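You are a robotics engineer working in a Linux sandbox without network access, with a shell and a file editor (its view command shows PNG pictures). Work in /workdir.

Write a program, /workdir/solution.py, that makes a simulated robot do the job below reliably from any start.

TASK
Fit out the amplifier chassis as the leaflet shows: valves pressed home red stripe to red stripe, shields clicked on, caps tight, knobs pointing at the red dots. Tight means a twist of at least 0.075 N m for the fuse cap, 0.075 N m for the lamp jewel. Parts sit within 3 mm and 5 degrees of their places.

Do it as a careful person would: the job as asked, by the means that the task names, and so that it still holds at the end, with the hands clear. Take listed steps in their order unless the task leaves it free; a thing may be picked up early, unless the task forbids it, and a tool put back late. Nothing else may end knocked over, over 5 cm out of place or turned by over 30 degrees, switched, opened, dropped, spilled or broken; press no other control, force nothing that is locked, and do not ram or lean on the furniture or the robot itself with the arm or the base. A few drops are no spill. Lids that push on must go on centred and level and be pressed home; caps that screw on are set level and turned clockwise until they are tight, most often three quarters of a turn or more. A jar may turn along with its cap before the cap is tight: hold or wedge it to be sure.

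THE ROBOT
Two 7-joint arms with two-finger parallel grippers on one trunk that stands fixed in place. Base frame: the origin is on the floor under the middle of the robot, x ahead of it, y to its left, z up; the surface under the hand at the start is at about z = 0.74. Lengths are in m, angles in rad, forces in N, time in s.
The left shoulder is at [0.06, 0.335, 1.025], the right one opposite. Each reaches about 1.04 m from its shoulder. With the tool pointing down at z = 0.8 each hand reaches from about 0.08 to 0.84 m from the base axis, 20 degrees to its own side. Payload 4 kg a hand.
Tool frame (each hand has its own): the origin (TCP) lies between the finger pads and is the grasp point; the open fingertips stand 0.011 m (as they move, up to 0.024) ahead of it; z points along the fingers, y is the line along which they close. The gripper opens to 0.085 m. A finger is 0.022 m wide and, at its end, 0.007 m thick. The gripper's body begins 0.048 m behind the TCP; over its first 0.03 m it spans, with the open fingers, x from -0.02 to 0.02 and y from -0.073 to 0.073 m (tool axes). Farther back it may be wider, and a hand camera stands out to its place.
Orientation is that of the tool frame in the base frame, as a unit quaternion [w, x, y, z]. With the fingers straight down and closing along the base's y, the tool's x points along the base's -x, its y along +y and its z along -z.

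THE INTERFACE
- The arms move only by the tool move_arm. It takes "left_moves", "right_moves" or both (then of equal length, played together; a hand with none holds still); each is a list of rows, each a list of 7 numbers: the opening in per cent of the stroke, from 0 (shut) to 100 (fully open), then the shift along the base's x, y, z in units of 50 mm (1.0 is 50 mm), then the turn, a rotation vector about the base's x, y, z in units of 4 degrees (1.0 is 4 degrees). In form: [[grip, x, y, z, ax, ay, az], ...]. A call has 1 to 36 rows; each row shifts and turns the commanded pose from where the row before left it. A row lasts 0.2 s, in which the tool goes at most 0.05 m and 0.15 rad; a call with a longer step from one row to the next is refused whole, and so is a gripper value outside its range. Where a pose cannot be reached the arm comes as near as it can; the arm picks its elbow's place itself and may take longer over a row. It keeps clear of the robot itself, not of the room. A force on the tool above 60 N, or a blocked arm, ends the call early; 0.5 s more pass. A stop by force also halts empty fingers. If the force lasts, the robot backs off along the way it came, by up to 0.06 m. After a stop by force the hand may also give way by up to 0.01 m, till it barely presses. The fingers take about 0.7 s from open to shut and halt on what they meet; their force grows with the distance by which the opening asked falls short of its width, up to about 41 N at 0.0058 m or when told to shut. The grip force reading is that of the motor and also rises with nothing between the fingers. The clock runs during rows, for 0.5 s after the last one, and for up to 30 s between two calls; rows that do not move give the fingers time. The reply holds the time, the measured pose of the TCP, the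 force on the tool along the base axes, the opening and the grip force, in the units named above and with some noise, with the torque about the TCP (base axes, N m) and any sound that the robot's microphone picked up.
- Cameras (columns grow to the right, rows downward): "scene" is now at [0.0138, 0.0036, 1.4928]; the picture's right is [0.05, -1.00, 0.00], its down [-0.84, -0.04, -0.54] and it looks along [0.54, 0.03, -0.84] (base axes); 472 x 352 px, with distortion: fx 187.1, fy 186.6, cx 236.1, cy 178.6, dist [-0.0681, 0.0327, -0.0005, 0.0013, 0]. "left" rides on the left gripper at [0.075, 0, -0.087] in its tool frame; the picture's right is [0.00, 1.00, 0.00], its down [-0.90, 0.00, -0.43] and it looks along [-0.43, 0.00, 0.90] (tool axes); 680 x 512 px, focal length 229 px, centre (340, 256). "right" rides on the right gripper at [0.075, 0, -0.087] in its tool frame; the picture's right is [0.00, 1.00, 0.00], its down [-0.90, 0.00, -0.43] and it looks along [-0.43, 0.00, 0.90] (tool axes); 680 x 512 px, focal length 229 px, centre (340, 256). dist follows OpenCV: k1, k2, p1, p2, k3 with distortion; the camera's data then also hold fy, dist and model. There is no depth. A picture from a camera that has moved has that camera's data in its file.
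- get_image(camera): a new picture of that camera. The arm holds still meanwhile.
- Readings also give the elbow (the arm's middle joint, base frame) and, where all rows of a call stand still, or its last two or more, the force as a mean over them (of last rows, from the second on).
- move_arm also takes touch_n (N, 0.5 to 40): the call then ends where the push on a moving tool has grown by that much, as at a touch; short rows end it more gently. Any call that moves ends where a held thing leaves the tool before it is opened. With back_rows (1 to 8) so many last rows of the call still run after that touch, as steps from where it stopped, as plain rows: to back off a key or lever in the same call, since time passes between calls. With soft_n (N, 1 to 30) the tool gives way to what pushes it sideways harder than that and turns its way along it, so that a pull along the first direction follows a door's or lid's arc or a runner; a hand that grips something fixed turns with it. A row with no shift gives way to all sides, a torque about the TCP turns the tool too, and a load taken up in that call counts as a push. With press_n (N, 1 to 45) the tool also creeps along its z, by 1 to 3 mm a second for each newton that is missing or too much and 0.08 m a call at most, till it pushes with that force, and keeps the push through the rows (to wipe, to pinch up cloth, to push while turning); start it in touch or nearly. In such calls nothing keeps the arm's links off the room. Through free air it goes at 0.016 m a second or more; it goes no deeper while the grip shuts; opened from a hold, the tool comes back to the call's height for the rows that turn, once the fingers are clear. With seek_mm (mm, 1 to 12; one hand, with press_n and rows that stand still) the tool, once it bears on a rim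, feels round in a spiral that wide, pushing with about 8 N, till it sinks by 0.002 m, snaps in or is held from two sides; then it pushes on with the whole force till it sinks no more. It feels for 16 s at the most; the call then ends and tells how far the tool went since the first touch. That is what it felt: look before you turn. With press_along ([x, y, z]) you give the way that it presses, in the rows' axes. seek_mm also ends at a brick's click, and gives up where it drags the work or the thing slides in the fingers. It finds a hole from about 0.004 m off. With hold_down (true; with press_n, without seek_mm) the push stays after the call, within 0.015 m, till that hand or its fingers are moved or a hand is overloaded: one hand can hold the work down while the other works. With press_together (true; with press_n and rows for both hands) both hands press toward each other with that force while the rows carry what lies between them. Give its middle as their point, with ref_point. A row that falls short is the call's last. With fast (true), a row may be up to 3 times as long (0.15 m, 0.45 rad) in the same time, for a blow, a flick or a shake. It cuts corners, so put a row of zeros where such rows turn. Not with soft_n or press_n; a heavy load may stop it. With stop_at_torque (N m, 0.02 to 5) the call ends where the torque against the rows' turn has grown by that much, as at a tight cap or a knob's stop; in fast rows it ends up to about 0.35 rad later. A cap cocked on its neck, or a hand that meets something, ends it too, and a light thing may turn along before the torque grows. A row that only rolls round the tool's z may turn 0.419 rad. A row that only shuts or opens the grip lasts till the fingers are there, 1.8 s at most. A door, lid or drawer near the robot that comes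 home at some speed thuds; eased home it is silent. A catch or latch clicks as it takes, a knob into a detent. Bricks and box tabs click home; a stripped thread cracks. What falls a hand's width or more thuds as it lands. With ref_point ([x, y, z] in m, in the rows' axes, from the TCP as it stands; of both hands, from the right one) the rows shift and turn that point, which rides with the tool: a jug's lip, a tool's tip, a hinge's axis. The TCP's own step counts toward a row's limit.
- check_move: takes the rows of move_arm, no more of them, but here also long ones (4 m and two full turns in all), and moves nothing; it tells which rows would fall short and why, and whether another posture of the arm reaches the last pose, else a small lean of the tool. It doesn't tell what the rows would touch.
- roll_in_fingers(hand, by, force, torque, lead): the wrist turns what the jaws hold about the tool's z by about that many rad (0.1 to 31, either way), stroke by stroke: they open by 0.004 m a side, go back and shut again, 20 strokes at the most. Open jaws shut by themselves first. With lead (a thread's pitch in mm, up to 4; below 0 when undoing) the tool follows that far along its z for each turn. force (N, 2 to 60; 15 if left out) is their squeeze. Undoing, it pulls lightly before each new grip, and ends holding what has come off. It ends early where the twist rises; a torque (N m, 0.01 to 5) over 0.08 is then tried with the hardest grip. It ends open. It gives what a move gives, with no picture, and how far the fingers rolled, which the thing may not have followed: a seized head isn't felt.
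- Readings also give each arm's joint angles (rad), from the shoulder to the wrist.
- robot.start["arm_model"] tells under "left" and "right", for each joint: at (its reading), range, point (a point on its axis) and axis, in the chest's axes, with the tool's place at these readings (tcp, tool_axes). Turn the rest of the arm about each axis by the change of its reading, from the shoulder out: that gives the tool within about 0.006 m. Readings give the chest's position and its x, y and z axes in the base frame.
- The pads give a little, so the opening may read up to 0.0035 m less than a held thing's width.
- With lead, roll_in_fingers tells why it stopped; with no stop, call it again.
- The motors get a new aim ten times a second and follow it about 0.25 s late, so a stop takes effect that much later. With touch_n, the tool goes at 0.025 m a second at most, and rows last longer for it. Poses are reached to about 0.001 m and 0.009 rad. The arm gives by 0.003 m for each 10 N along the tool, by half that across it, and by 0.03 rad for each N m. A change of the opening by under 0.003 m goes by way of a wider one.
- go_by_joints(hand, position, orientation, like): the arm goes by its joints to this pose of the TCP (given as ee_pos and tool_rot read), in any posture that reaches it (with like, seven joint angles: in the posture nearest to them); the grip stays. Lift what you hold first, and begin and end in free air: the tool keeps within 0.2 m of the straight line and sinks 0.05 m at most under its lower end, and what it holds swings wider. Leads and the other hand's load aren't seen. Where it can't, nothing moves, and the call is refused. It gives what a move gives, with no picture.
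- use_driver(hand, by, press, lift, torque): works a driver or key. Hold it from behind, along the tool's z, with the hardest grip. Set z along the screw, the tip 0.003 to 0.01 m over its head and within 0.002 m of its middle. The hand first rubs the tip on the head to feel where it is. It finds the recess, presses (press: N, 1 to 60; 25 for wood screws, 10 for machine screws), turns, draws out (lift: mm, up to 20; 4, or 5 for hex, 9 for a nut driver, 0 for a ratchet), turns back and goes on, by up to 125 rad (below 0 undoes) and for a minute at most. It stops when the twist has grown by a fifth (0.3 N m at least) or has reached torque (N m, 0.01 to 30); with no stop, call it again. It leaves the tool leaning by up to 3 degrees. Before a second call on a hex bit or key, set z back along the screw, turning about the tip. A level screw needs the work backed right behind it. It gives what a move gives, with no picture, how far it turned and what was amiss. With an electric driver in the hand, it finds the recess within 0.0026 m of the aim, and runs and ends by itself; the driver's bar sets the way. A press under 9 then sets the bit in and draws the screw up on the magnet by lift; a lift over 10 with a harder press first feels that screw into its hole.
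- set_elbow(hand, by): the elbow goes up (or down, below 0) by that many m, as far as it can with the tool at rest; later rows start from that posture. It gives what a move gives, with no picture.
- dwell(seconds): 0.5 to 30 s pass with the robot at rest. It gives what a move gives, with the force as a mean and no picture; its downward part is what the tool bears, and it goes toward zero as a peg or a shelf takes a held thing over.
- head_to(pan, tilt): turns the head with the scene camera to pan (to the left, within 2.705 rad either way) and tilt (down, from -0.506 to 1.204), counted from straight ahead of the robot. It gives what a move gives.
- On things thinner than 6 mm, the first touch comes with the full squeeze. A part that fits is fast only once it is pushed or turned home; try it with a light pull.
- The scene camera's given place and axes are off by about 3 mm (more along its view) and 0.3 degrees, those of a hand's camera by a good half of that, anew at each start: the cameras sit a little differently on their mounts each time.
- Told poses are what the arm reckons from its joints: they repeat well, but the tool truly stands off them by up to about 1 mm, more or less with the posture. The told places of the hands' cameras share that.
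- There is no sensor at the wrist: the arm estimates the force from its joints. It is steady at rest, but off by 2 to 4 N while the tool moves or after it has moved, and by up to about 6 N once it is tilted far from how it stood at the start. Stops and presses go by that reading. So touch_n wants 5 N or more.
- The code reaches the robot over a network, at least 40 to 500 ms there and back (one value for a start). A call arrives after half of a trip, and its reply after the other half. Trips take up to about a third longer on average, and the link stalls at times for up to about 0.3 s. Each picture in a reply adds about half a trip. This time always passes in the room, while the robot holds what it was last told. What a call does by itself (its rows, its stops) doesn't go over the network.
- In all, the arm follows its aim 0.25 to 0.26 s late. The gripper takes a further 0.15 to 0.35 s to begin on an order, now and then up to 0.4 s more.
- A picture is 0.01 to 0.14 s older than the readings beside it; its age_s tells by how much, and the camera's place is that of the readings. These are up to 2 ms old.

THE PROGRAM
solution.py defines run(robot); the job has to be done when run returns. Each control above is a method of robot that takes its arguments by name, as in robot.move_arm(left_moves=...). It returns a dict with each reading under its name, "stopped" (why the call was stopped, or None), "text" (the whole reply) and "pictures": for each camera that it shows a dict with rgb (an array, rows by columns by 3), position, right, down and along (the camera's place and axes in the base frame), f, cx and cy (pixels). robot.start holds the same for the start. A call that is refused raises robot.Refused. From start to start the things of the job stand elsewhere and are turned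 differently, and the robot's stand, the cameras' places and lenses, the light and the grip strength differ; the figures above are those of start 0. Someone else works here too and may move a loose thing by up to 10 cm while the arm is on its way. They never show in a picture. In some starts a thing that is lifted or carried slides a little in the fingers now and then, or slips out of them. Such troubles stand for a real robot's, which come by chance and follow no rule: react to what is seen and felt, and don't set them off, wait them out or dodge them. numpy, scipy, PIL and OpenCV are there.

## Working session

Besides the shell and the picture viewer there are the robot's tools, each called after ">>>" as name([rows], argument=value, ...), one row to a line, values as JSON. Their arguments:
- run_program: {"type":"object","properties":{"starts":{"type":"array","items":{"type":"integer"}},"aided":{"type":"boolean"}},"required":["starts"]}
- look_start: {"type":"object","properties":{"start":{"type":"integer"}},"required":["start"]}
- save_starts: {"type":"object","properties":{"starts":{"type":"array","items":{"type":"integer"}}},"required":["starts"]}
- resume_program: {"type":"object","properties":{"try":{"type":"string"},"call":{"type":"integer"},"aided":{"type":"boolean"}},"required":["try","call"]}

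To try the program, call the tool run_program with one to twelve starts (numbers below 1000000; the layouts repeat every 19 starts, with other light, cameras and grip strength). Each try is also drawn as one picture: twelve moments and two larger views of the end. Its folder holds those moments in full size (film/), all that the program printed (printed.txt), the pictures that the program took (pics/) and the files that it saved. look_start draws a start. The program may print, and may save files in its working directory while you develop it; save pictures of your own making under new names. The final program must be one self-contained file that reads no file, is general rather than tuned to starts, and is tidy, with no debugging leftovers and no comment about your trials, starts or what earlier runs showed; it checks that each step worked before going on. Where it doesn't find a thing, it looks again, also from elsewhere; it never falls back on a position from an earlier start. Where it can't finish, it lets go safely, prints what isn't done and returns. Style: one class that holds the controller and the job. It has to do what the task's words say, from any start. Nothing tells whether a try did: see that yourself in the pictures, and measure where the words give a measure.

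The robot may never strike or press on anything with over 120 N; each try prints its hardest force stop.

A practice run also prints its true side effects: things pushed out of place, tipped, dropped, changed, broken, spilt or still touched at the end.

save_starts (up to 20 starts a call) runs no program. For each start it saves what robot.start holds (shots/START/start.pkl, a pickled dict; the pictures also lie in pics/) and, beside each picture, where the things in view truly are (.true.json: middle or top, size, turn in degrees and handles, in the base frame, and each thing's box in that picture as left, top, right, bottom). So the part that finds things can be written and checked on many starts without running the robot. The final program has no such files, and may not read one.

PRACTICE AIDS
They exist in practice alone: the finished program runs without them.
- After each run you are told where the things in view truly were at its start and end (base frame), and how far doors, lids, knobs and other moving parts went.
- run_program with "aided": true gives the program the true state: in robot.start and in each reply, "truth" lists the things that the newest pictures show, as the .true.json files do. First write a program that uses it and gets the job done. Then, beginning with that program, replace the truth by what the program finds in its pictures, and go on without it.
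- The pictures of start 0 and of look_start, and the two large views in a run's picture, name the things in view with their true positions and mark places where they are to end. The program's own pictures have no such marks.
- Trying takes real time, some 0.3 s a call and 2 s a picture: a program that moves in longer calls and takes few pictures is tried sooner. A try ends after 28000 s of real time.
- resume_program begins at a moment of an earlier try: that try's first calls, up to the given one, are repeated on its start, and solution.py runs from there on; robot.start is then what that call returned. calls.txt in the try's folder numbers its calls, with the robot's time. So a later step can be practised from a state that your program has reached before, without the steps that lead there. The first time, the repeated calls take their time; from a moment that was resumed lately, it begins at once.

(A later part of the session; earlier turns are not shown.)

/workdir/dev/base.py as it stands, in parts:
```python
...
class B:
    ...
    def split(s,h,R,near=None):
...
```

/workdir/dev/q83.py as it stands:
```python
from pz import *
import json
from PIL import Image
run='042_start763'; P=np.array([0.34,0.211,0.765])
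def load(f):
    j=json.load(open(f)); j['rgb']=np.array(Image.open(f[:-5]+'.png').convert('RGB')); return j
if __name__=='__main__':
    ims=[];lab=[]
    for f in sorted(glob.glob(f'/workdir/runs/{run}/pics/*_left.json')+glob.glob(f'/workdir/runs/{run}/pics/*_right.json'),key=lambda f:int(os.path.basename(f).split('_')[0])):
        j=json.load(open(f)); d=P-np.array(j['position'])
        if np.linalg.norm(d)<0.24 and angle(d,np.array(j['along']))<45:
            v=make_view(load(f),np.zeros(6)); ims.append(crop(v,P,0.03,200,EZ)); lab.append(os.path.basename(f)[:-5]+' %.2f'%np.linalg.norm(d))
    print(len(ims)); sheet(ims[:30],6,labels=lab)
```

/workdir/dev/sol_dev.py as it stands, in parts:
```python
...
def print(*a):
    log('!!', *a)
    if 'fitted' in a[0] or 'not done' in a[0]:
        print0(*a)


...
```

```bash
cd /workdir; sed -n 541,640p solution.py; sed -n 1536,1722p solution.py; sed -n 1914,1956p solution.py; sed -n 2177,2251p solution.py
```

```text
def best_views(views, point, count):
    """The nearest views that show the point."""
    shown = [v for v in views
             if lookup(v.depth, project(v, point[None, None]))[0, 0] * MM > (point - v.pos) @ v.axes[:, 2] - 0.01 > 0]
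    return sorted(shown, key=lambda v: np.linalg.norm(v.pos - point))[:count]


def shares(views, materials, low, high, step):
    """For each cell (z, x, y) of a grid and each material: the share of the views that show it there."""
    xs, ys, zs = (np.arange(a, b + step / 2, step, dtype=np.float32) for a, b in zip(low, high))
    total = np.zeros((len(zs), len(xs), len(ys), len(materials)), np.float32)
    amount = np.full(total.shape[:3], 0.5, np.float32)
    for v in views:
        maps = np.dstack([cv2.convertScaleAbs(blur(likeness(v.colour, MATERIALS[m]), 1), alpha=255) for m in materials])
        rot, f, c = np.float32(v.axes), np.float32(v.f), np.float32(v.c)
        flat = xs[:, None, None] * rot[0] + ys[:, None] * rot[1] - np.float32(v.pos @ v.axes)
        for k, z in enumerate(zs):
            p = flat + z * rot[2]
            pixels = p[..., :2] / np.maximum(p[..., 2:], 1e-3) * f + c
            weight = (lookup(v.depth, pixels) > p[..., 2] * 1000 - 3) * ramp(p[..., 2], 0.45, 0.25) * (p[..., 2] > 0.04)
            total[k] += lookup(maps, pixels).reshape(total.shape[1:]) * weight[..., None]
            amount[k] += weight
    total /= 255 * amount[..., None]
    return total, amount


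def cue_points(views, cues, taken, low, high, count):
    """For each (material, size): the free places between low and high where the views agree on such a blob."""
    step = 0.003
    materials = sorted({m for m, _ in cues})
    share, _ = shares(views, materials, low, high, step)
    found = {}
    for material, size in cues:
        sigma = size * MM / step
        blob = np.array([blur(s, 0.5 * sigma) - 0.8 * blur(s, 1.4 * sigma) for s in share[..., materials.index(material)]])
        k, i, j = np.nonzero((blob > 0.06) & (blob == maximum_filter(blob, (5, 2 * int(sigma) + 1, 2 * int(sigma) + 1))))
        points = (low + np.column_stack([i, j, k]) * step)[np.argsort(-blob[k, i, j])]
        for thing in taken:
            points = points[gap_to(thing, points) > (-0.002 if getattr(thing, 'name', '') == 'rack' else 0.002)]
        found[material, size] = points[:count]
    return found


DIRECTIONS = np.array([turn(EZ, 360 * k / n) @ turn(EY, tilt) @ EZ
                       for tilt, n in ((0, 1), (20, 8), (40, 14), (65, 20), (90, 24), (115, 20), (140, 14), (180, 1))
                       for k in range(n)])


def find_parts(views, kinds, solids, barred, low, high, count):
    """The poses of these kinds that the views support between low and high, outside of what is barred."""
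    cues = cue_points(views, {c[:2] for kind in kinds for c in CUES[kind]}, solids + barred, np.array(low), high, 5 * count)
    found = []
    for kind in kinds:
        guesses = []
        for material, size, depths in CUES[kind]:
            axes = np.tile(DIRECTIONS, (len(depths), 1))
            for point in cues[material, size]:
                near = best_views(views, point, 7)
                tops = point + axes * np.repeat(depths, len(DIRECTIONS))[:, None] * MM
                sunk = np.maximum(BENCH_Z - lowest(kind, tops, axes), 0)
                tops[:, 2] += sunk
                able = np.flatnonzero(sunk < 0.012)
                if len(near) < 2 or not len(able):
                    continue
                score = merit(near[:5], kind, tops[able], axes[able], [b for b in solids if box_gap(b, point) < 0.1], True)
                for group in (abs(axes[able, 2]) > 0.99, abs(axes[able, 2]) < 0.99):
                    k = np.where(group, score, -9).argmax()
                    if group[k] and score[k] > 0.3:
                        guesses.append((score[k], near, Record(kind=kind, top=tops[able[k]], axis=axes[able[k]])))
        fits = []
        for _, near, guess in sorted(guesses, key=lambda g: -g[0])[:2 * count]:
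            freedom = 'free' if abs(guess.axis[2]) < 0.99 else 'shift'
            fit = polish(near, kind, middle_of(guess), guess.axis, solids, freedom, (3, 1.5))
            fits.append((fit, near))
        kept = []
        for fit, near in sorted(fits, key=lambda f: -f[0].score):
            if len(kept) < count and fit.score > 0.5 and not any(
                    np.linalg.norm(fit.top - p.top) < 0.006 and angle(fit.axis, p.axis) < 25 for p in kept):
                kept.append(settle(near, fit, solids))
        found += kept
    return found


def strongest(parts):
    """The parts that no more trusted one overlaps."""
    kept = []
    for part in sorted(parts, key=lambda p: -trust(p)):
        if not any(overlap(part, other) for other in kept):
            kept.append(part)
    return kept


def trust(part):
    return part.score / CLEAR[part.kind]


def overlap(a, b):
    (p, r), (q, s) = balls(a.kind, a.top, a.axis), balls(b.kind, b.top, b.axis)
    return np.linalg.norm(p[:, None] - q, axis=-1).min() < max(0.75 * (r + s), max(r, s))

            pictures.append(take(hand))
        return pictures

    def look_at(self, hand, part, count, leans=LEANS):
        self.make_room(hand)
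        targets = part.top - np.outer([0.1, 0.3, 0.7], part.axis) * length_of(part.kind)
        anchor = targets[1] + self.chance.uniform(-0.008, 0.008, 3)
        valve = part if part.kind in VALVES and part.mark is not None else None
        stances = plan_views(hand, targets, [anchor], leans, (0.13, 0.16, 0.2), 0, self.aim[hand],
                             self.things(hand) + [layer(10)], count + 3, valve)
        views = self.tour(hand, stances, self.snap, count)
        if len(views) < 2:
            raise Mishap(f'no view of the {part.kind}')
        return views

    def look_over(self, hand, low, high, count):
        """Pictures of a rectangle of the bench, taken from above all that may stand on it."""
        def grid(step):
            xs, ys = (np.arange(a + self.chance.uniform(0, step / 2), b, step) for a, b in zip(low, high))
            return np.array([(x, y, BENCH_Z + 0.015) for x in xs for y in ys])

        self.make_room(hand)
        targets = grid(0.04)
        for b in self.boxes:
            if b.name in ('chassis', 'rack'):
                targets[box_gap(b, targets) < 0, 2] += 2 * b.half[2]
        targets = targets[np.all([box_gap(b, targets) > 0.002 for b in self.boxes], 0)]
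        stances = plan_views(hand, targets, grid(0.08), LEANS, (0.22, 0.26), BENCH_Z + 0.145, self.aim[hand],
                             self.things(hand), count)
        return self.tour(hand, short_tour(hand, self.aim[hand], stances), self.snap)

    def on_chassis(self, points):
        """Points in the chassis' own frame."""
        return (points - self.origin) @ self.axes

    def is_astray(self, part):
        """Whether a loose part lies on the chassis."""
        return all(abs(self.on_chassis(middle_of(part))[:2]) < (0.087, 0.155))

    def remember(self, views, low, high, count):
        """Bring what is known of a rectangle of the bench up to date."""
        self.clutter[bench_seen(views, self.floor)] = 0
        self.notice_fallen_in(views)
        kinds = [kind for kind in SHAPES if kind == 'thumb nut' or self.open_sites(kind)]
        ceiling = BENCH_Z + 0.105 + 0.045 * bool(self.surveys)
        found = find_parts(views, kinds, self.boxes, self.barred(), [*low, BENCH_Z + 0.003], [*high, ceiling], count)
        unseen = []
        for part in self.loose:
            if part.kind not in kinds:
                # All parts of its kind are fitted, so this is some other thing and must not hide a better sighting.
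                part.score = min(part.score, 0.55 * CLEAR[part.kind])
            middle = middle_of(part)
            near = best_views(views, middle, 7) if ((low < middle[:2]) & (middle[:2] < high)).all() else []
            if len(near) < 2:
                unseen.append(part)
                continue
            again = settle(near, part, self.boxes)
            if trust(again) < 0.5:
                if trust(part) > 0.8 and self.open_sites(part.kind):
                    self.missing.append(middle)
                continue
            if np.linalg.norm(middle_of(again) - middle) < 0.003 and angle(again.axis, part.axis) < 10:
                again.score = max(again.score, (again.score + part.score) / 2)
            if trust(again) > 0.75 and part.kind in kinds:
                found.append(again)
            else:
                unseen.append(part)
        found = strongest([p for p in found if trust(p) > 0.55 and self.may_be_loose(p)])
        for part in found:
            part.mark, _ = find_mark(best_views(views, part.top, 8), part)
        self.loose = strongest(found + [p for p in unseen if not any(trust(q) > 0.75 and overlap(p, q) for q in found)])

    def notice_fallen_in(self, views):
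        """Note a part of the present step that stands in its place without having been fitted."""
        for site in self.open_sites(next((site.kind for site in self.sites if not site.done), None)):
            near = best_views(views, site.top, 7)
            if not site.part and len(near) > 2:
                part = max((polish(near, site.kind, middle_of(site) + dz * EZ, EZ, None, 'shift', (0.8, 0.4))
                            for dz in (0, 0.002, 0.007, 0.014)), key=trust)
                if trust(part) > 0.58:
                    site.part, site.fast = part, False

    def barred(self):
        """Where no loose part is to be sought: in a fitted one, or in the pictures of parts on the leaflet."""
        rear = [box('rear', (x, right, -100), (400, left, 400), self.origin, self.axes)
                for x, left, right in ((60, 150, -150), (135, *self.leaflet))]
        return rear + [site.part for site in self.sites if site.part]

    def may_be_loose(self, part):
        return not any(overlap(part, thing) if hasattr(thing, 'kind') else box_gap(thing, middle_of(part)) < 0
                       for thing in self.barred())

    def furnish(self):
        self.boxes = furniture(self.origin, self.axes, self.leaflet, self.rack)

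    def find_chassis(self):
        picture = self.robot.start['pictures']['scene']
        for pan, tilt in ((0, 0.9), (0.3, 1.05), (-0.3, 0.8), (None, None)):
            score, self.origin, yaw = spot_chassis(make_view(picture))
            if score > 0.75:
                self.axes = turn(EZ, yaw)
                return self.furnish()
            if pan is not None:
                for hand in SIDE:
                    self.slide(hand, np.append([0.33, SIDE[hand] * 0.46], self.aim[hand][2:]), 0.04)
                self.robot.head_to(pan=pan, tilt=tilt)
                picture = self.picture('scene')
        raise Mishap('the chassis was not found')

    def calibrate_hand(self, hand):
        """Find the camera's mount, and where this arm takes the chassis to be. The first hand fixes the frame."""
        self.make_room(hand)
        side, yaw = SIDE[hand], bearing(self.axes[:, 0])
        for x, z in ((-0.02, 0.09), (-0.04, 0.1), (-0.01, 0.12)):
            stances = [np.array([*(self.origin + self.axes @ [x, side * y, z]), side * lean, 0, side * spin])
                       for y, lean, spin in ((0, 0, 0), (-0.07, 0, 0), (0, 25, 0), (0, -25, 0), (0, 0, 180), (0.07, 0, 90))]
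            pictures = self.tour(hand, stances, self.picture)
            result = calibrate(pictures, self.origin, yaw) if pictures else None
            if result:
                break
        else:
            raise Mishap('the sockets were not found')
        self.mount[hand], origin, yaw = result
        self.bench_colour[hand] = find_bench_colour(pictures, self.origin, self.axes)
        if not self.sites:
            self.lay_out(np.append(origin[:2], BENCH_Z + CHASSIS_HEIGHT), turn(EZ, yaw))
        self.offset[hand] = origin - self.origin
        self.aim[hand] = stance(*self.pose(hand))

    def lay_out(self, origin, axes):
        self.origin, self.axes = origin, axes
        self.furnish()
        self.sites = [Record(kind=kind, top=origin + axes @ np.array([x, y, top]) * MM, axis=EZ, way=way * MM, force=force,
                             mark=axes @ EX * (1 if kind == 'knob' else -1) if kind in MARK else None,
                             part=None, done=False, seated=False, fast=False, turned=0, tries=0)
                      for kind, places, top, way, force in STEPS for x, y, _ in places]
        self.floor = plane_grid(np.append(origin[:2], BENCH_Z + 0.004), np.eye(3), 110, 180, CELL)
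        self.clutter = np.ones(self.floor.shape[:2], np.float32)

    def survey(self, hand):
        """Look over this hand's half of the bench for the leaflet's edge, the rack and the parts."""
        self.make_room(hand)
        side = SIDE[hand]
        stances = [np.array([*(self.origin + self.axes @ [x, side * y, 0.125]), 0, lean, side * yaw])
                   for x, y, lean, yaw in ((0, 0.31, -20, 50), (0.02, 0.39, 0, 90), (0.02, 0.245, 0, 270))]
        views = self.tour(hand, stances, self.snap)
        for view in views:
            set_depth(view, furniture(self.origin, self.axes, (100, -100), None))
        self.leaflet[side < 0] = find_leaflet_edge(views, self.origin, self.axes, side)
        self.furnish()
        reach, count = (0.4, 11) if self.surveys < 2 else (0.48, 15)
        low = self.origin[:2] + [-0.22, min(-side * 0.01, side * reach)]
        high = low + [0.51, reach + 0.01]
        views += self.look_over(hand, low, high, count)
        self.rack = find_rack(views, self.origin) or self.rack
        self.furnish()
        for view in views:
            set_depth(view, self.boxes)
        self.remember(views, low, high, 8 + 4 * self.surveys)

    def search(self, place):
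        """Look round the place where a part was last known to be."""
        low, high = np.maximum(place[:2] - 0.14, self.origin[:2] - [0.22, 1]), place[:2] + 0.14
        self.remember(self.look_over(nearer_hand(place), low, high, 6), low, high, 4)

    def doubts_about(self, part):
        return count_at(self.doubts, part)

    def inspect(self, hand, part):
        """The part as seen from near by, and those views."""
        views, middle = self.look_at(hand, part, 4), middle_of(part)
        self.remember(views, middle[:2] - 0.06, middle[:2] + 0.06, 2)
        same = [p for p in self.loose if p.kind == part.kind and overlap(p, part)]
        if not same:
            raise Mishap(f'the {part.kind} is not there')
        fresh = settle(views, same[0], self.boxes)
        if is_long(part.kind) and 0.01 < abs(fresh.axis[2]) < 0.9999:
            fresh = max(fresh, refit(views, fresh, self.boxes, across(fresh.axis), 12), key=lambda fit: appeal(views, fit))
        enough = (0.78 if length_of(part.kind) < 0.04 else 0.68) - 0.04 * min(self.surveys, 2.5)
        if trust(fresh) < enough - 0.1 or (trust(fresh) + trust(part)) / 2 < enough:
            self.doubts.append(middle_of(same[0]))
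            raise Mishap(f'the {part.kind} is not plain to see')
        vars(same[0]).update(vars(fresh), mark=find_mark(views, fresh)[0])
        return same[0], views

    # ------------------------------------------------------------ choosing

        self.slide(hand, drawn_back(self.aim[hand]), 0.012)

    def pick_up(self, kind):
        parts = [p for p in self.loose if p.kind == kind and self.doubts_about(p) < (3 if trust(p) > 0.75 else 1)]
        parts = sorted(parts, key=lambda p: 0.1 * self.doubts_about(p) - trust(p))[:len(self.open_sites(kind))]
        if not parts:
            self.doubts = []
            for hand in SIDE:
                self.survey(hand)
            self.surveys += 1
            return
        sure = [p for p in parts if trust(p) > 0.8] or parts[:1]
        plan = self.plan_grip(SIDE, [p for p in sure if self.is_astray(p)] or sure, blind=True)
        part, views = self.inspect(plan.hand, plan.part) if plan else self.inspect(nearer_hand(sure[0].top), sure[0])
        plan = self.plan_grip(SIDE, [part], tried=self.detours)
        push = self.plan_push(part) if self.wants_push(part, plan) else None
        if not plan and not push:
            plan = self.plan_grip(SIDE, [part], holds=pinches)
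        if plan and not push:
            return self.take(plan, views)
        self.note_miss(part)
        if push:
            self.push_out(*push)
        else:
            self.clear_round(part)

    def wants_push(self, part, plan):
        """Whether to push the part before gripping it. Where one means keeps failing, the others get their turn."""
        misses = count_at(self.misses, part) % 3
        if not plan:
            return misses < 2
        gap = clearance(plan.hand, hand_balls(open_width(plan.grip)), plan.pos[None], plan.axes[None], self.scenery(part))
        return misses == (0 if is_lying(part) and gap[0] < 0.003 else 2)

    def note_miss(self, part):
        self.doubts.append(middle_of(part))
        self.misses.append(middle_of(part))

    def take(self, plan, views):
        self.grasp(plan, views, self.boxes)
        self.loose = [p for p in self.loose if p is not plan.part]
        self.slide(plan.hand, self.aim[plan.hand] + 0.03 * UP, 0.005, touch_n=15)

    def holder(self):
        return next((hand for hand in SIDE if self.held[hand]), None)

    def fit_all(self, kind):
        """Fill every site of this kind; returns whether that was achieved."""
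        self.shunned = []
        for _ in range(36 + 6 * len(self.open_sites(kind))):
            misfits = [site for site in self.open_sites(kind) if site.part]
            try:
                for hand in SIDE:
                    self.straighten(hand)
                holder = self.holder()
                if holder and self.held[holder].kind == kind:
                    self.bring_on(holder)
                elif holder:
                    self.put_down(holder)
                elif self.missing:
                    self.search(self.missing.pop())
                elif misfits:
                    self.correct(misfits[0])
                elif self.open_sites(kind) and self.surveys < 5:
                    self.pick_up(kind)
                else:
                    break
            except self.troubles as trouble:
                print(f'{kind}: {trouble}')
        return not self.open_sites(kind)

    def do_job(self):
        self.find_chassis()
        for hand in SIDE:
            self.calibrate_hand(hand)
            self.survey(hand)
        self.surveys = 1
        for kind, *_ in STEPS:
            if not self.fit_all(kind):
                return

    def put_down(self, hand):
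        """Stand or lay the held part on a free spot of the bench."""
        plans = self.plan_sequels(hand, self.held[hand], None, self.scenery(), self.free_spots(None), tried=ASIDE)
        plan = min((p for p in plans if p.way in ('stand', 'lay')), key=lambda p: p.cost[0])
        if not np.isfinite(plan.cost[0]):
            raise Mishap(f'no place for the {self.held[hand].kind}')
        self.set_down(hand, stance(plan.pos[0], plan.axes[0]))

    def lower_and_release(self, hand):
        self.slide(hand, np.concatenate([self.aim[hand][:2], [BENCH_Z], self.aim[hand][3:]]), 0.005, touch_n=5)
        self.let_go(hand, self.held[hand])

    def stand_clear(self):
        """Put down whatever is still held and take both hands away from the work."""
        for hand in sorted(SIDE, key=lambda h: bool(self.held[h])):
            for release in (self.put_down, self.put_down, self.put_down, self.lower_and_release, self.lower_and_release):
                try:
                    if self.held[hand]:
                        release(hand)
                    self.park(hand)
                    break
                except self.troubles as trouble:
                    print(f'{hand} hand: {trouble}')

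    def run(self):
        try:
            self.do_job()
        except Exception as trouble:
            print(f'stopped: {trouble}')
        if self.boxes:
            self.stand_clear()
        left = [kind for kind, *_ in STEPS if self.open_sites(kind) or not self.sites]
        print('not done: ' + ', '.join(left) if left else 'all parts are fitted')


def run(robot):
    ChassisFitter(robot).run()
```

```bash
cd /workdir/dev; export OMP_NUM_THREADS=1 OPENBLAS_NUM_THREADS=1; sed -e "s/042_start763/045_start769/; s/0.34,0.211,0.765/0.388,0.293,0.765/" q83.py > q90.py; PYTHONPATH=. python3 q90.py; grep -n "def sheet" -A12 pz.py
```

```text
15:def sheet(ims,cols,f='/workdir/v/a.png',labels=None):
16-    h,w=ims[0].shape[:2]; rows=(len(ims)+cols-1)//cols
17-    W=np.zeros((rows*h,cols*w,3),np.uint8)
18-    for i,im in enumerate(ims):
19-        im=np.ascontiguousarray(im)
20-        if labels: cv2.putText(im,labels[i],(2,12),cv2.FONT_HERSHEY_SIMPLEX,0.4,(255,255,0),1)
21-        W[i//cols*h:(i//cols+1)*h,i%cols*w:(i%cols+1)*w]=im
22-    save(W,f)
23-TN={'fuse':'fuse','pilot bulb':'bulb','fuse cap':'fuse cap','lamp jewel':'jewel','small valve':'small valve','valve shield':'shield','power valve':'power valve','rectifier valve':'rectifier','amplifier knob':'knob'}
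24-def shots(run,a,b,name,pick=lambda t:True,half=0.045,size=220,up=EX):
25-    ims,lab=[],[]
26-    for f in pics(run):
27-        if a<=num(f)<=b:Traceback (most recent call last):
  File "/workdir/dev/q90.py", line 1, in <module>
    from pz import *
  File "/workdir/dev/pz.py", line 2, in <module>
    from ds import *
  File "/workdir/dev/ds.py", line 4, in <module>
    from sol import *
  File "/workdir/dev/sol.py", line 7, in <module>
    import cv2
ModuleNotFoundError: No module named 'cv2'
```

```bash
cd /workdir/dev; export OMP_NUM_THREADS=1 OPENBLAS_NUM_THREADS=1; python3 q90.py; grep -n "CLEAR =" -A4 ../solution.py; grep -n "^CUES" -A14 ../solution.py; sed -n 283,404p ../solution.py
```

```text
37
333:CLEAR = {'fuse': 1.45, 'bulb': 1.35, 'fuse cap': 1.55, 'jewel': 1.4, 'knob': 1.48, 'shield': 1.5, 'small valve': 1.12,
334-         'power valve': 1.2, 'rectifier': 1.0, 'thumb nut': 1.55}
335-# Points (height over the foot, radius, slope of the surface in degrees) of the red stripe or the knob's pointer.
336-BASE_STRIPE = [(s, 15.8, 0) for s in range(17, 33, 3)]
337-SOCKET_STRIPE = [(s, 16.2, 0) for s in (3, 5, 7, 9)]
348:CUES = {
349-    'fuse': [('nickel', 3, (0, 10, 16)), ('glint', 3, (0, 16))],
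350-    'bulb': [('white', 4, (4,)), ('brass', 4, (21,))],
351-    'fuse cap': [('black', 8, (7,))],
352-    'thumb nut': [('black', 8, (4,))],
353-    'jewel': [('red', 7, (6,))],
354-    'knob': [('cream', 8, (1, 8, 16))],
355-    'shield': [('black', 5, (0,)), ('grey', 12, (2, 18, 34, 50)), ('nickel', 8, (18, 34, 50))],
356-    'small valve': [('mirror', 9, (9,)), ('plate', 8, (28,))],
357-    'power valve': [('mirror', 12, (9,)), ('black', 13, (58,))],
358-    'rectifier': [('mirror', 12, (9,)), ('brown', 13, (71,))],
359-}
360-# What tells a part's foot from its top where the outline does not: pins or a bore.
361-FEET = {'small valve': dict(sides=[(1, 6, 5, 5), (1, 6, 2, 2)]), 'fuse cap': dict(bore=3.5)}
362-MODELS = {kind: shape(**spec) for kind, spec in SHAPES.items()}
    return Record(points=table(points, 1), tangents=table(tangents, 0), weights=np.array(weights, np.float32),
                  patches=[(m, table(spots, 1), np.array(w, np.float32)) for m, spots, w in patches],
                  squash=dome[2] / dome[1] if dome else 1)


# Ranges of brightness, red/green, green/blue and local contrast.
MATERIALS = {
    'mirror': ((-0.6, 0.9), (-0.2, -0.08), (-0.4, -0.2), (0.04, 1)),
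    'plate': ((-0.9, -0.25), (-0.18, -0.08), (-0.32, -0.2), (0, 1)),
    'black': ((-3, -0.8), (-0.2, 0.06), (-0.36, 0.1), (0, 1)),
    'red': ((-1, 0), (0.5, 1.3), (-0.4, 0.1), (0, 1)),
    'brown': ((-1.3, -0.3), (0.18, 0.55), (-0.2, 0.12), (0, 1)),
    'brass': ((-1, 0.3), (0.03, 0.35), (0.25, 1.3), (0, 1)),
    'white': ((0.1, 1), (-0.28, -0.09), (-0.44, -0.2), (0, 1)),
    'nickel': ((-0.1, 1.3), (-0.4, -0.08), (-0.45, -0.17), (0, 1)),
    'glint': ((0, 1.3), (-0.4, -0.08), (-0.45, -0.1), (0.05, 1)),
    'ceramic': ((-0.8, 0.9), (-0.18, -0.1), (-0.32, -0.19), (0, 1)),
    'cream': ((0.15, 0.9), (-0.14, -0.08), (-0.19, -0.11), (0, 1)),
    'pale': ((-0.5, 0.9), (-0.18, -0.05), (-0.3, -0.08), (0, 1)),
    'bench': ((-1.2, 0.6), (-0.04, 0.06), (-0.07, 0.12), (0, 0.03)),
    'rack': ((-1.2, -0.4), (-0.2, -0.13), (-0.37, -0.25), (0, 1)),
    'grey': ((-0.5, 0.9), (-0.19, -0.11), (-0.35, -0.2), (0, 1)),
}
SHAPES = {
    'fuse': dict(length=32, sides=[(0, 32, 3.2, 3.2)], rims=[(32, 3.1, 1), (25.6, 3.2, 0), (6.4, 3.2, 0), (0, 3.1, -1)],
                 bands=[(7, 25, 3, 'ceramic')], faces=[(32, 1.3, 'nickel')]),
    'bulb': dict(length=27, sides=[(0, 12, 4.5, 4.5), (13, 22, 4.8, 5.2)],
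                 rims=[(27, 3.2, 1), (12.3, 4.5, 0), (0.3, 4.3, -1)],
                 dome=(22, 5.1, 5, 'pale'), bands=[(1, 11, 4.5, 'brass'), (14, 23, 5, 'pale')]),
    'fuse cap': dict(length=18, sides=[(1, 17, 8.8, 8.8)], rims=[(17.8, 8.2, 1), (0.8, 8.5, -1)],
                     bands=[(1, 17, 9, 'black')], faces=[(18, 5, 'black'), (0, 6, 'black')]),
    'jewel': dict(length=22, sides=[(0, 12, 10.3, 10.3), (13, 17, 8, 8)], rims=[(12.5, 8.5, 0), (0, 10, -1)], bore=5.7,
                  dome=(15, 8.2, 7.5, 'red'), bands=[(13, 18, 8, 'red')]),
    'knob': dict(length=17, sides=[(3, 17, 10.1, 9.2)], rims=[(17, 9, 1), (0, 10.8, -1)], bore=3.1,
                 bands=[(2, 16, 9.5, 'pale')], faces=[(17, 5, 'cream')]),
    'shield': dict(length=67, sides=[(0, 64, 14, 14)], rims=[(66.6, 13.1, 1), (66.6, 5.6, 1), (0, 14, -1)],
                   bands=[(5, 62, 14, 'pale')], faces=[(67, 9.7, 'grey'), (67, 3, 'black')]),
    'small valve': dict(length=58, sides=[(9, 45, 10.7, 10.7), (19, 37, 7.3, 7.3)],
                        rims=[(45.8, 10.3, 0), (18.5, 7.5, 0), (10, 10.3, -1)],
                        dome=(46, 10.3, 8.5, 'mirror'), bands=[(19, 37, 7, 'plate')]),
    'power valve': dict(length=82, sides=[(14, 34, 15.6, 15.6), (35, 69, 14.5, 14.5)],
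                        rims=[(69.5, 14.5, 0), (34, 15, 0), (14, 15.6, -1)],
                        dome=(71, 14.5, 12.5, 'mirror'), bands=[(15, 33, 15.5, 'black'), (48, 66, 9, 'plate')]),
    'rectifier': dict(length=96, sides=[(14, 34, 15.6, 15.6), (40, 85, 18, 18)],
                      rims=[(85.5, 17.9, 0), (34, 15.5, 0), (14, 15.6, -1)],
                      dome=(86, 17.9, 11.5, 'mirror'), bands=[(15, 33, 15.5, 'brown'), (48, 79, 11, 'plate')]),
    'thumb nut': dict(length=10, sides=[(1, 9, 8.8, 8.8)], rims=[(9.5, 8.4, 1), (0.5, 8.5, -1)],
                      bands=[(1, 9, 9, 'black')], faces=[(10, 6, 'black')]),
}
# The score of a clear sighting.
CLEAR = {'fuse': 1.45, 'bulb': 1.35, 'fuse cap': 1.55, 'jewel': 1.4, 'knob': 1.48, 'shield': 1.5, 'small valve': 1.12,
         'power valve': 1.2, 'rectifier': 1.0, 'thumb nut': 1.55}
# Points (height over the foot, radius, slope of the surface in degrees) of the red stripe or the knob's pointer.
BASE_STRIPE = [(s, 15.8, 0) for s in range(17, 33, 3)]
SOCKET_STRIPE = [(s, 16.2, 0) for s in (3, 5, 7, 9)]
MARK = {'small valve': [(s, 10.8, 0) for s in range(12, 46, 4)]
                       + [(47.5, 10.6, 15), (49.7, 9.7, 30), (51.7, 8.3, 45), (52.9, 7, 55), (53.8, 5.5, 60)],
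        'power valve': BASE_STRIPE + [(73.3, 15.2, 20), (75.5, 14.3, 30), (77.5, 13.1, 35), (79.4, 11.6, 45),
                                      (81, 9.8, 55), (81.7, 8, 70), (82.2, 6.2, 75)],
        'rectifier': BASE_STRIPE + [(88.1, 18.6, 20), (90.1, 17.6, 30), (92, 16.1, 40), (93.6, 14.1, 50),
                                    (95.1, 11.9, 65), (95.7, 9.6, 80), (96, 7.4, 80)],
        'knob': [(17, r, 90) for r in np.arange(1.2, 8.5, 0.8)]}
# How far above the bench (mm) the foot of a part is when it stands in its hole of the rack.
IN_RACK = {'fuse': 4, 'bulb': 8, 'small valve': 13, 'power valve': 6, 'rectifier': 6}
# What draws the eye to each kind: material, size (mm) and depths under the top (mm) at which it may show.
CUES = {
    'fuse': [('nickel', 3, (0, 10, 16)), ('glint', 3, (0, 16))],
    'bulb': [('white', 4, (4,)), ('brass', 4, (21,))],
    'fuse cap': [('black', 8, (7,))],
    'thumb nut': [('black', 8, (4,))],
    'jewel': [('red', 7, (6,))],
    'knob': [('cream', 8, (1, 8, 16))],
    'shield': [('black', 5, (0,)), ('grey', 12, (2, 18, 34, 50)), ('nickel', 8, (18, 34, 50))],
    'small valve': [('mirror', 9, (9,)), ('plate', 8, (28,))],
    'power valve': [('mirror', 12, (9,)), ('black', 13, (58,))],
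    'rectifier': [('mirror', 12, (9,)), ('brown', 13, (71,))],
}
# What tells a part's foot from its top where the outline does not: pins or a bore.
FEET = {'small valve': dict(sides=[(1, 6, 5, 5), (1, 6, 2, 2)]), 'fuse cap': dict(bore=3.5)}
MODELS = {kind: shape(**spec) for kind, spec in SHAPES.items()}
MODELS |= {kind + ' foot': shape(SHAPES[kind]['length'], **spec) for kind, spec in FEET.items()}


def rate(views, kind, tops, axes, coarse=False):
    """How well the outline, and how well the materials, of a part in these poses fit the views."""
    model = MODELS[kind]
    pos, rot = np.array([v.pos for v in views]), np.array([v.axes for v in views])
    top, axis = (tops - pos[:, None]) @ rot, axes @ rot
    eye = -unit(top)
    cos = np.sum(eye * axis, -1, keepdims=True)
    sin = np.sqrt(np.maximum(1 - cos * cos, 0))
    toward = unit(eye - cos * axis)
    upward = (sin * axis - cos * toward) * np.hypot(model.squash * sin, cos)
    basis = np.stack([top, axis, toward, np.cross(axis, toward), upward], 2).astype(np.float32)
    aspect = np.concatenate([np.ones_like(cos), sin, np.maximum(cos, 0), np.maximum(-cos, 0),
                             ramp(cos, -0.1, 0.1), ramp(-cos, -0.1, 0.1)], -1).astype(np.float32)

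    def read(table, layer):
        p = table @ basis
        q = p[..., :2] / np.maximum(p[..., 2:], 1e-3)
        pixels = [np.float32(v.f) * k + np.float32(v.c) for v, k in zip(views, q)]
        depth = np.array([lookup(v.depth, k) for v, k in zip(views, pixels)])
        values = np.array([lookup(getattr(v, layer), k) for v, k in zip(views, pixels)])
        return q, values, (depth > p[..., 2] * 1000 - 4) & (p[..., 2] > 0.03)

    q, e, seen = read(model.points, 'edges')
    e = e[..., 2 * coarse:2 * coarse + 2] - np.float32(128)
    t = model.tangents @ basis
    tx, ty = t[..., 0] - q[..., 0] * t[..., 2], t[..., 1] - q[..., 1] * t[..., 2]
    edge = (e[..., 0] * (ty * ty - tx * tx) - e[..., 1] * 2 * tx * ty) / (tx * tx + ty * ty + 1e-20) / 60
    weight = aspect @ model.weights.T
    weight /= weight.sum(-1, keepdims=True) + 1e-6
    outline = (edge * weight * seen).sum((0, 2)) / ((weight * seen).sum((0, 2)) + 0.3)
    total, amount = 0, 0.3
    for material, table, weight in model.patches:
        _, colour, seen = read(table, 'colour')
        weight = seen * np.maximum(aspect @ weight, 0)[..., None] / len(table)
        total = total + (likeness(colour, MATERIALS[material]) * weight).sum((0, 2))
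        amount = amount + weight.sum((0, 2))
    return outline, total / amount
```

View /workdir/v/a.png

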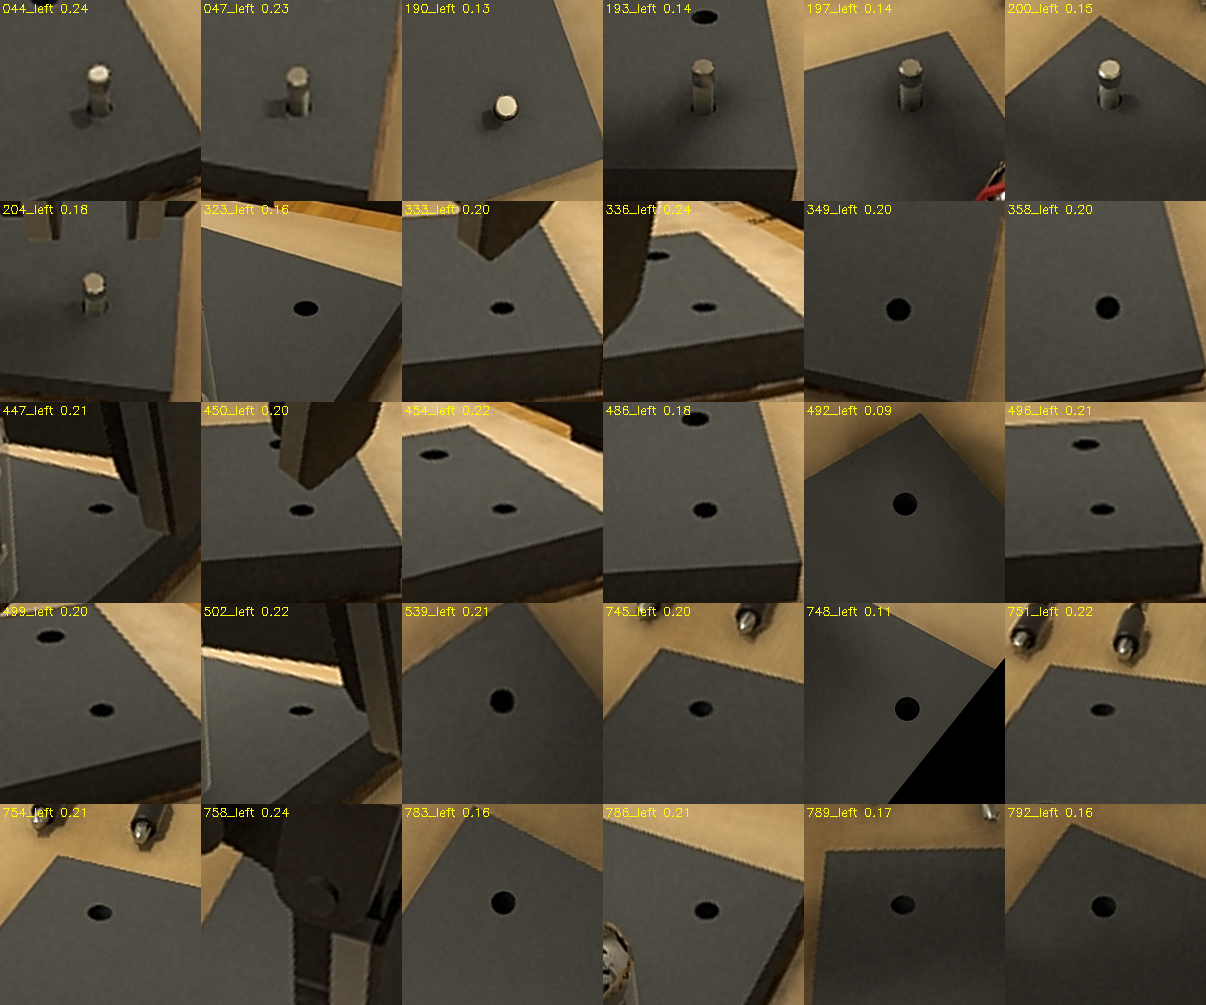

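```bash
cd /workdir; ls runs/045_start769/pics/*.json | sed 's/.*\///; s/.json//' | sort -n | head -130 | tr '\n' ' '; echo; python3 - <<'E'
import json,glob,os
import numpy as np
fs=sorted(glob.glob('runs/045_start769/pics/*.json'),key=lambda f:int(os.path.basename(f).split('_')[0]))
for f in fs:
    n=int(os.path.basename(f).split('_')[0])
    if n>260: break
    j=json.load(open(f))
    if 'scene' in f: continue
    p=np.array(j['position']); a=np.array(j['along'])
    t=(0.76-p[2])/a[2]
    print(os.path.basename(f)[:-5], np.round(p,3), np.round(p+a*t,3)[:2])
E
grep -n "roll_in\|dwell" runs/045_start769/calls.txt | head
```

```text
000_left 000_right 000_scene 006_left 009_left 012_left 016_left 020_left 023_left 027_left 030_left 034_left 037_left 040_left 044_left 047_left 051_left 054_left 057_left 061_left 064_left 068_left 071_left 078_right 082_right 085_right 088_right 092_right 095_right 099_right 102_right 106_right 109_right 112_right 115_right 119_right 122_right 126_right 129_right 132_right 136_right 140_right 143_right 147_right 151_right 154_right 157_right 162_right 170_right 176_right 181_right 184_right 190_left 193_left 197_left 200_left 204_left 215_left 228_left 232_left 237_left 242_right 245_right 249_right 253_right 261_right 268_right 272_right 276_right 279_right 282_right 285_right 288_right 293_right 296_right 299_right 302_right 306_right 309_right 314_left 317_left 320_left 323_left 326_left 330_left 333_left 336_left 339_left 342_left 346_left 349_left 352_left 355_left 358_left 361_left 364_left 367_left 371_left 374_left 377_left 380_left 386_right 389_right 392_right 395_right 398_right 401_right 405_right 408_right 411_right 414_right 417_right 420_right 423_right 426_right 430_right 433_right 436_right 439_right 444_left 447_left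 450_left 454_left 459_right 462_right 465_right 468_right 474_left 477_left 480_left 
000_left [0.341 0.198 1.176] [0.539 0.199]
000_right [ 0.367 -0.127  1.185] [ 0.57  -0.127]
006_left [ 0.419 -0.001  0.974] [ 0.521 -0.001]
009_left [ 0.419 -0.071  0.974] [ 0.521 -0.071]
012_left [ 0.419 -0.038  0.966] [0.528 0.059]
016_left [0.419 0.036 0.966] [ 0.527 -0.06 ]
020_left [ 0.569 -0.001  0.974] [ 0.467 -0.001]
023_left [ 0.494 -0.006  0.975] [0.494 0.097]
027_left [0.442 0.254 0.988] [0.611 0.353]
030_left [0.536 0.316 1.01 ] [0.535 0.436]
034_left [0.536 0.321 1.01 ] [0.537 0.202]
037_left [0.618 0.344 0.947] [0.616 0.119]
040_left [0.537 0.425 0.947] [0.537 0.199]
044_left [0.458 0.425 0.947] [0.458 0.2  ]
047_left [0.377 0.425 0.947] [0.377 0.2  ]
051_left [0.555 0.133 1.016] [0.469 0.222]
054_left [0.636 0.134 1.016] [0.549 0.22 ]
057_left [0.644 0.217 0.95 ] [0.463 0.301]
061_left [0.537 0.118 0.947] [0.538 0.347]
064_left [ 0.377 -0.041  0.946] [0.377 0.187]
068_left [0.265 0.152 0.947] [0.49  0.154]
071_left [0.351 0.168 0.949] [0.532 0.085]
078_right [0.42  0.002 0.973] [0.522 0.002]
082_right [0.421 0.071 0.973] [0.522 0.072]
085_right [0.42  0.039 0.965] [ 0.529 -0.056]
088_right [ 0.421 -0.035  0.966] [0.53  0.062]
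092_right [0.57  0.002 0.973] [0.469 0.002]
095_right [0.495 0.006 0.973] [ 0.496 -0.095]
099_right [ 0.441 -0.251  0.988] [ 0.611 -0.351]
102_right [ 0.535 -0.314  1.009] [ 0.535 -0.433]
106_right [ 0.535 -0.319  1.009] [ 0.535 -0.198]
109_right [ 0.56  -0.317  1.015] [ 0.56  -0.193]
112_right [ 0.56  -0.403  0.945] [ 0.56  -0.176]
115_right [ 0.56  -0.424  0.981] [ 0.56  -0.154]
119_right [ 0.479 -0.423  0.98 ] [ 0.481 -0.154]
122_right [ 0.742 -0.29   0.976] [ 0.64 -0.29]
126_right [ 0.575 -0.103  0.949] [ 0.492 -0.281]
129_right [ 0.495 -0.103  0.948] [ 0.412 -0.283]
132_right [ 0.495 -0.022  0.948] [ 0.412 -0.202]
136_right [ 0.593 -0.13   0.946] [ 0.368 -0.13 ]
140_right [ 0.288 -0.13   0.947] [ 0.512 -0.131]
143_right [ 0.266 -0.21   0.981] [ 0.533 -0.211]
147_right [ 0.316 -0.009  0.896] [0.445 0.05 ]
151_right [0.333 0.111 0.86 ] [ 0.333 -0.009]
154_right [ 0.409 -0.027  0.868] [ 0.306 -0.075]
157_right [0.418 0.047 0.864] [0.319 0.   ]
162_right [0.388 0.061 0.913] [0.332 0.016]
170_right [0.458 0.004 0.955] [ 0.457 -0.089]
176_right [0.458 0.004 0.969] [ 0.458 -0.095]
181_right [ 0.461 -0.077  0.94 ] [ 0.461 -0.162]
184_right [ 0.364 -0.062  0.908] [ 0.545 -0.064]
190_left [0.392 0.301 0.897] [0.403 0.365]
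193_left [0.4   0.4   0.859] [0.351 0.317]
197_left [0.468 0.25  0.875] [0.37  0.308]
200_left [0.434 0.225 0.89 ] [0.323 0.29 ]
204_left [0.388 0.369 0.924] [0.389 0.291]
215_left [ 0.384 -0.119  0.97 ] [ 0.484 -0.118]
228_left [ 0.377 -0.122  0.978] [ 0.473 -0.12 ]
232_left [ 0.408 -0.129  0.94 ] [ 0.58  -0.209]
237_left [ 0.568 -0.12   0.909] [ 0.425 -0.054]
242_right [ 0.408 -0.122  0.944] [ 0.629 -0.1  ]
245_right [ 0.441 -0.01   0.911] [ 0.516 -0.139]
249_right [ 0.445 -0.188  0.935] [ 0.4   -0.176]
253_right [ 0.54  -0.119  0.966] [ 0.412 -0.123]
638:638 930.0 s roll_in_fingers
677:677 1045.8 s roll_in_fingers
```

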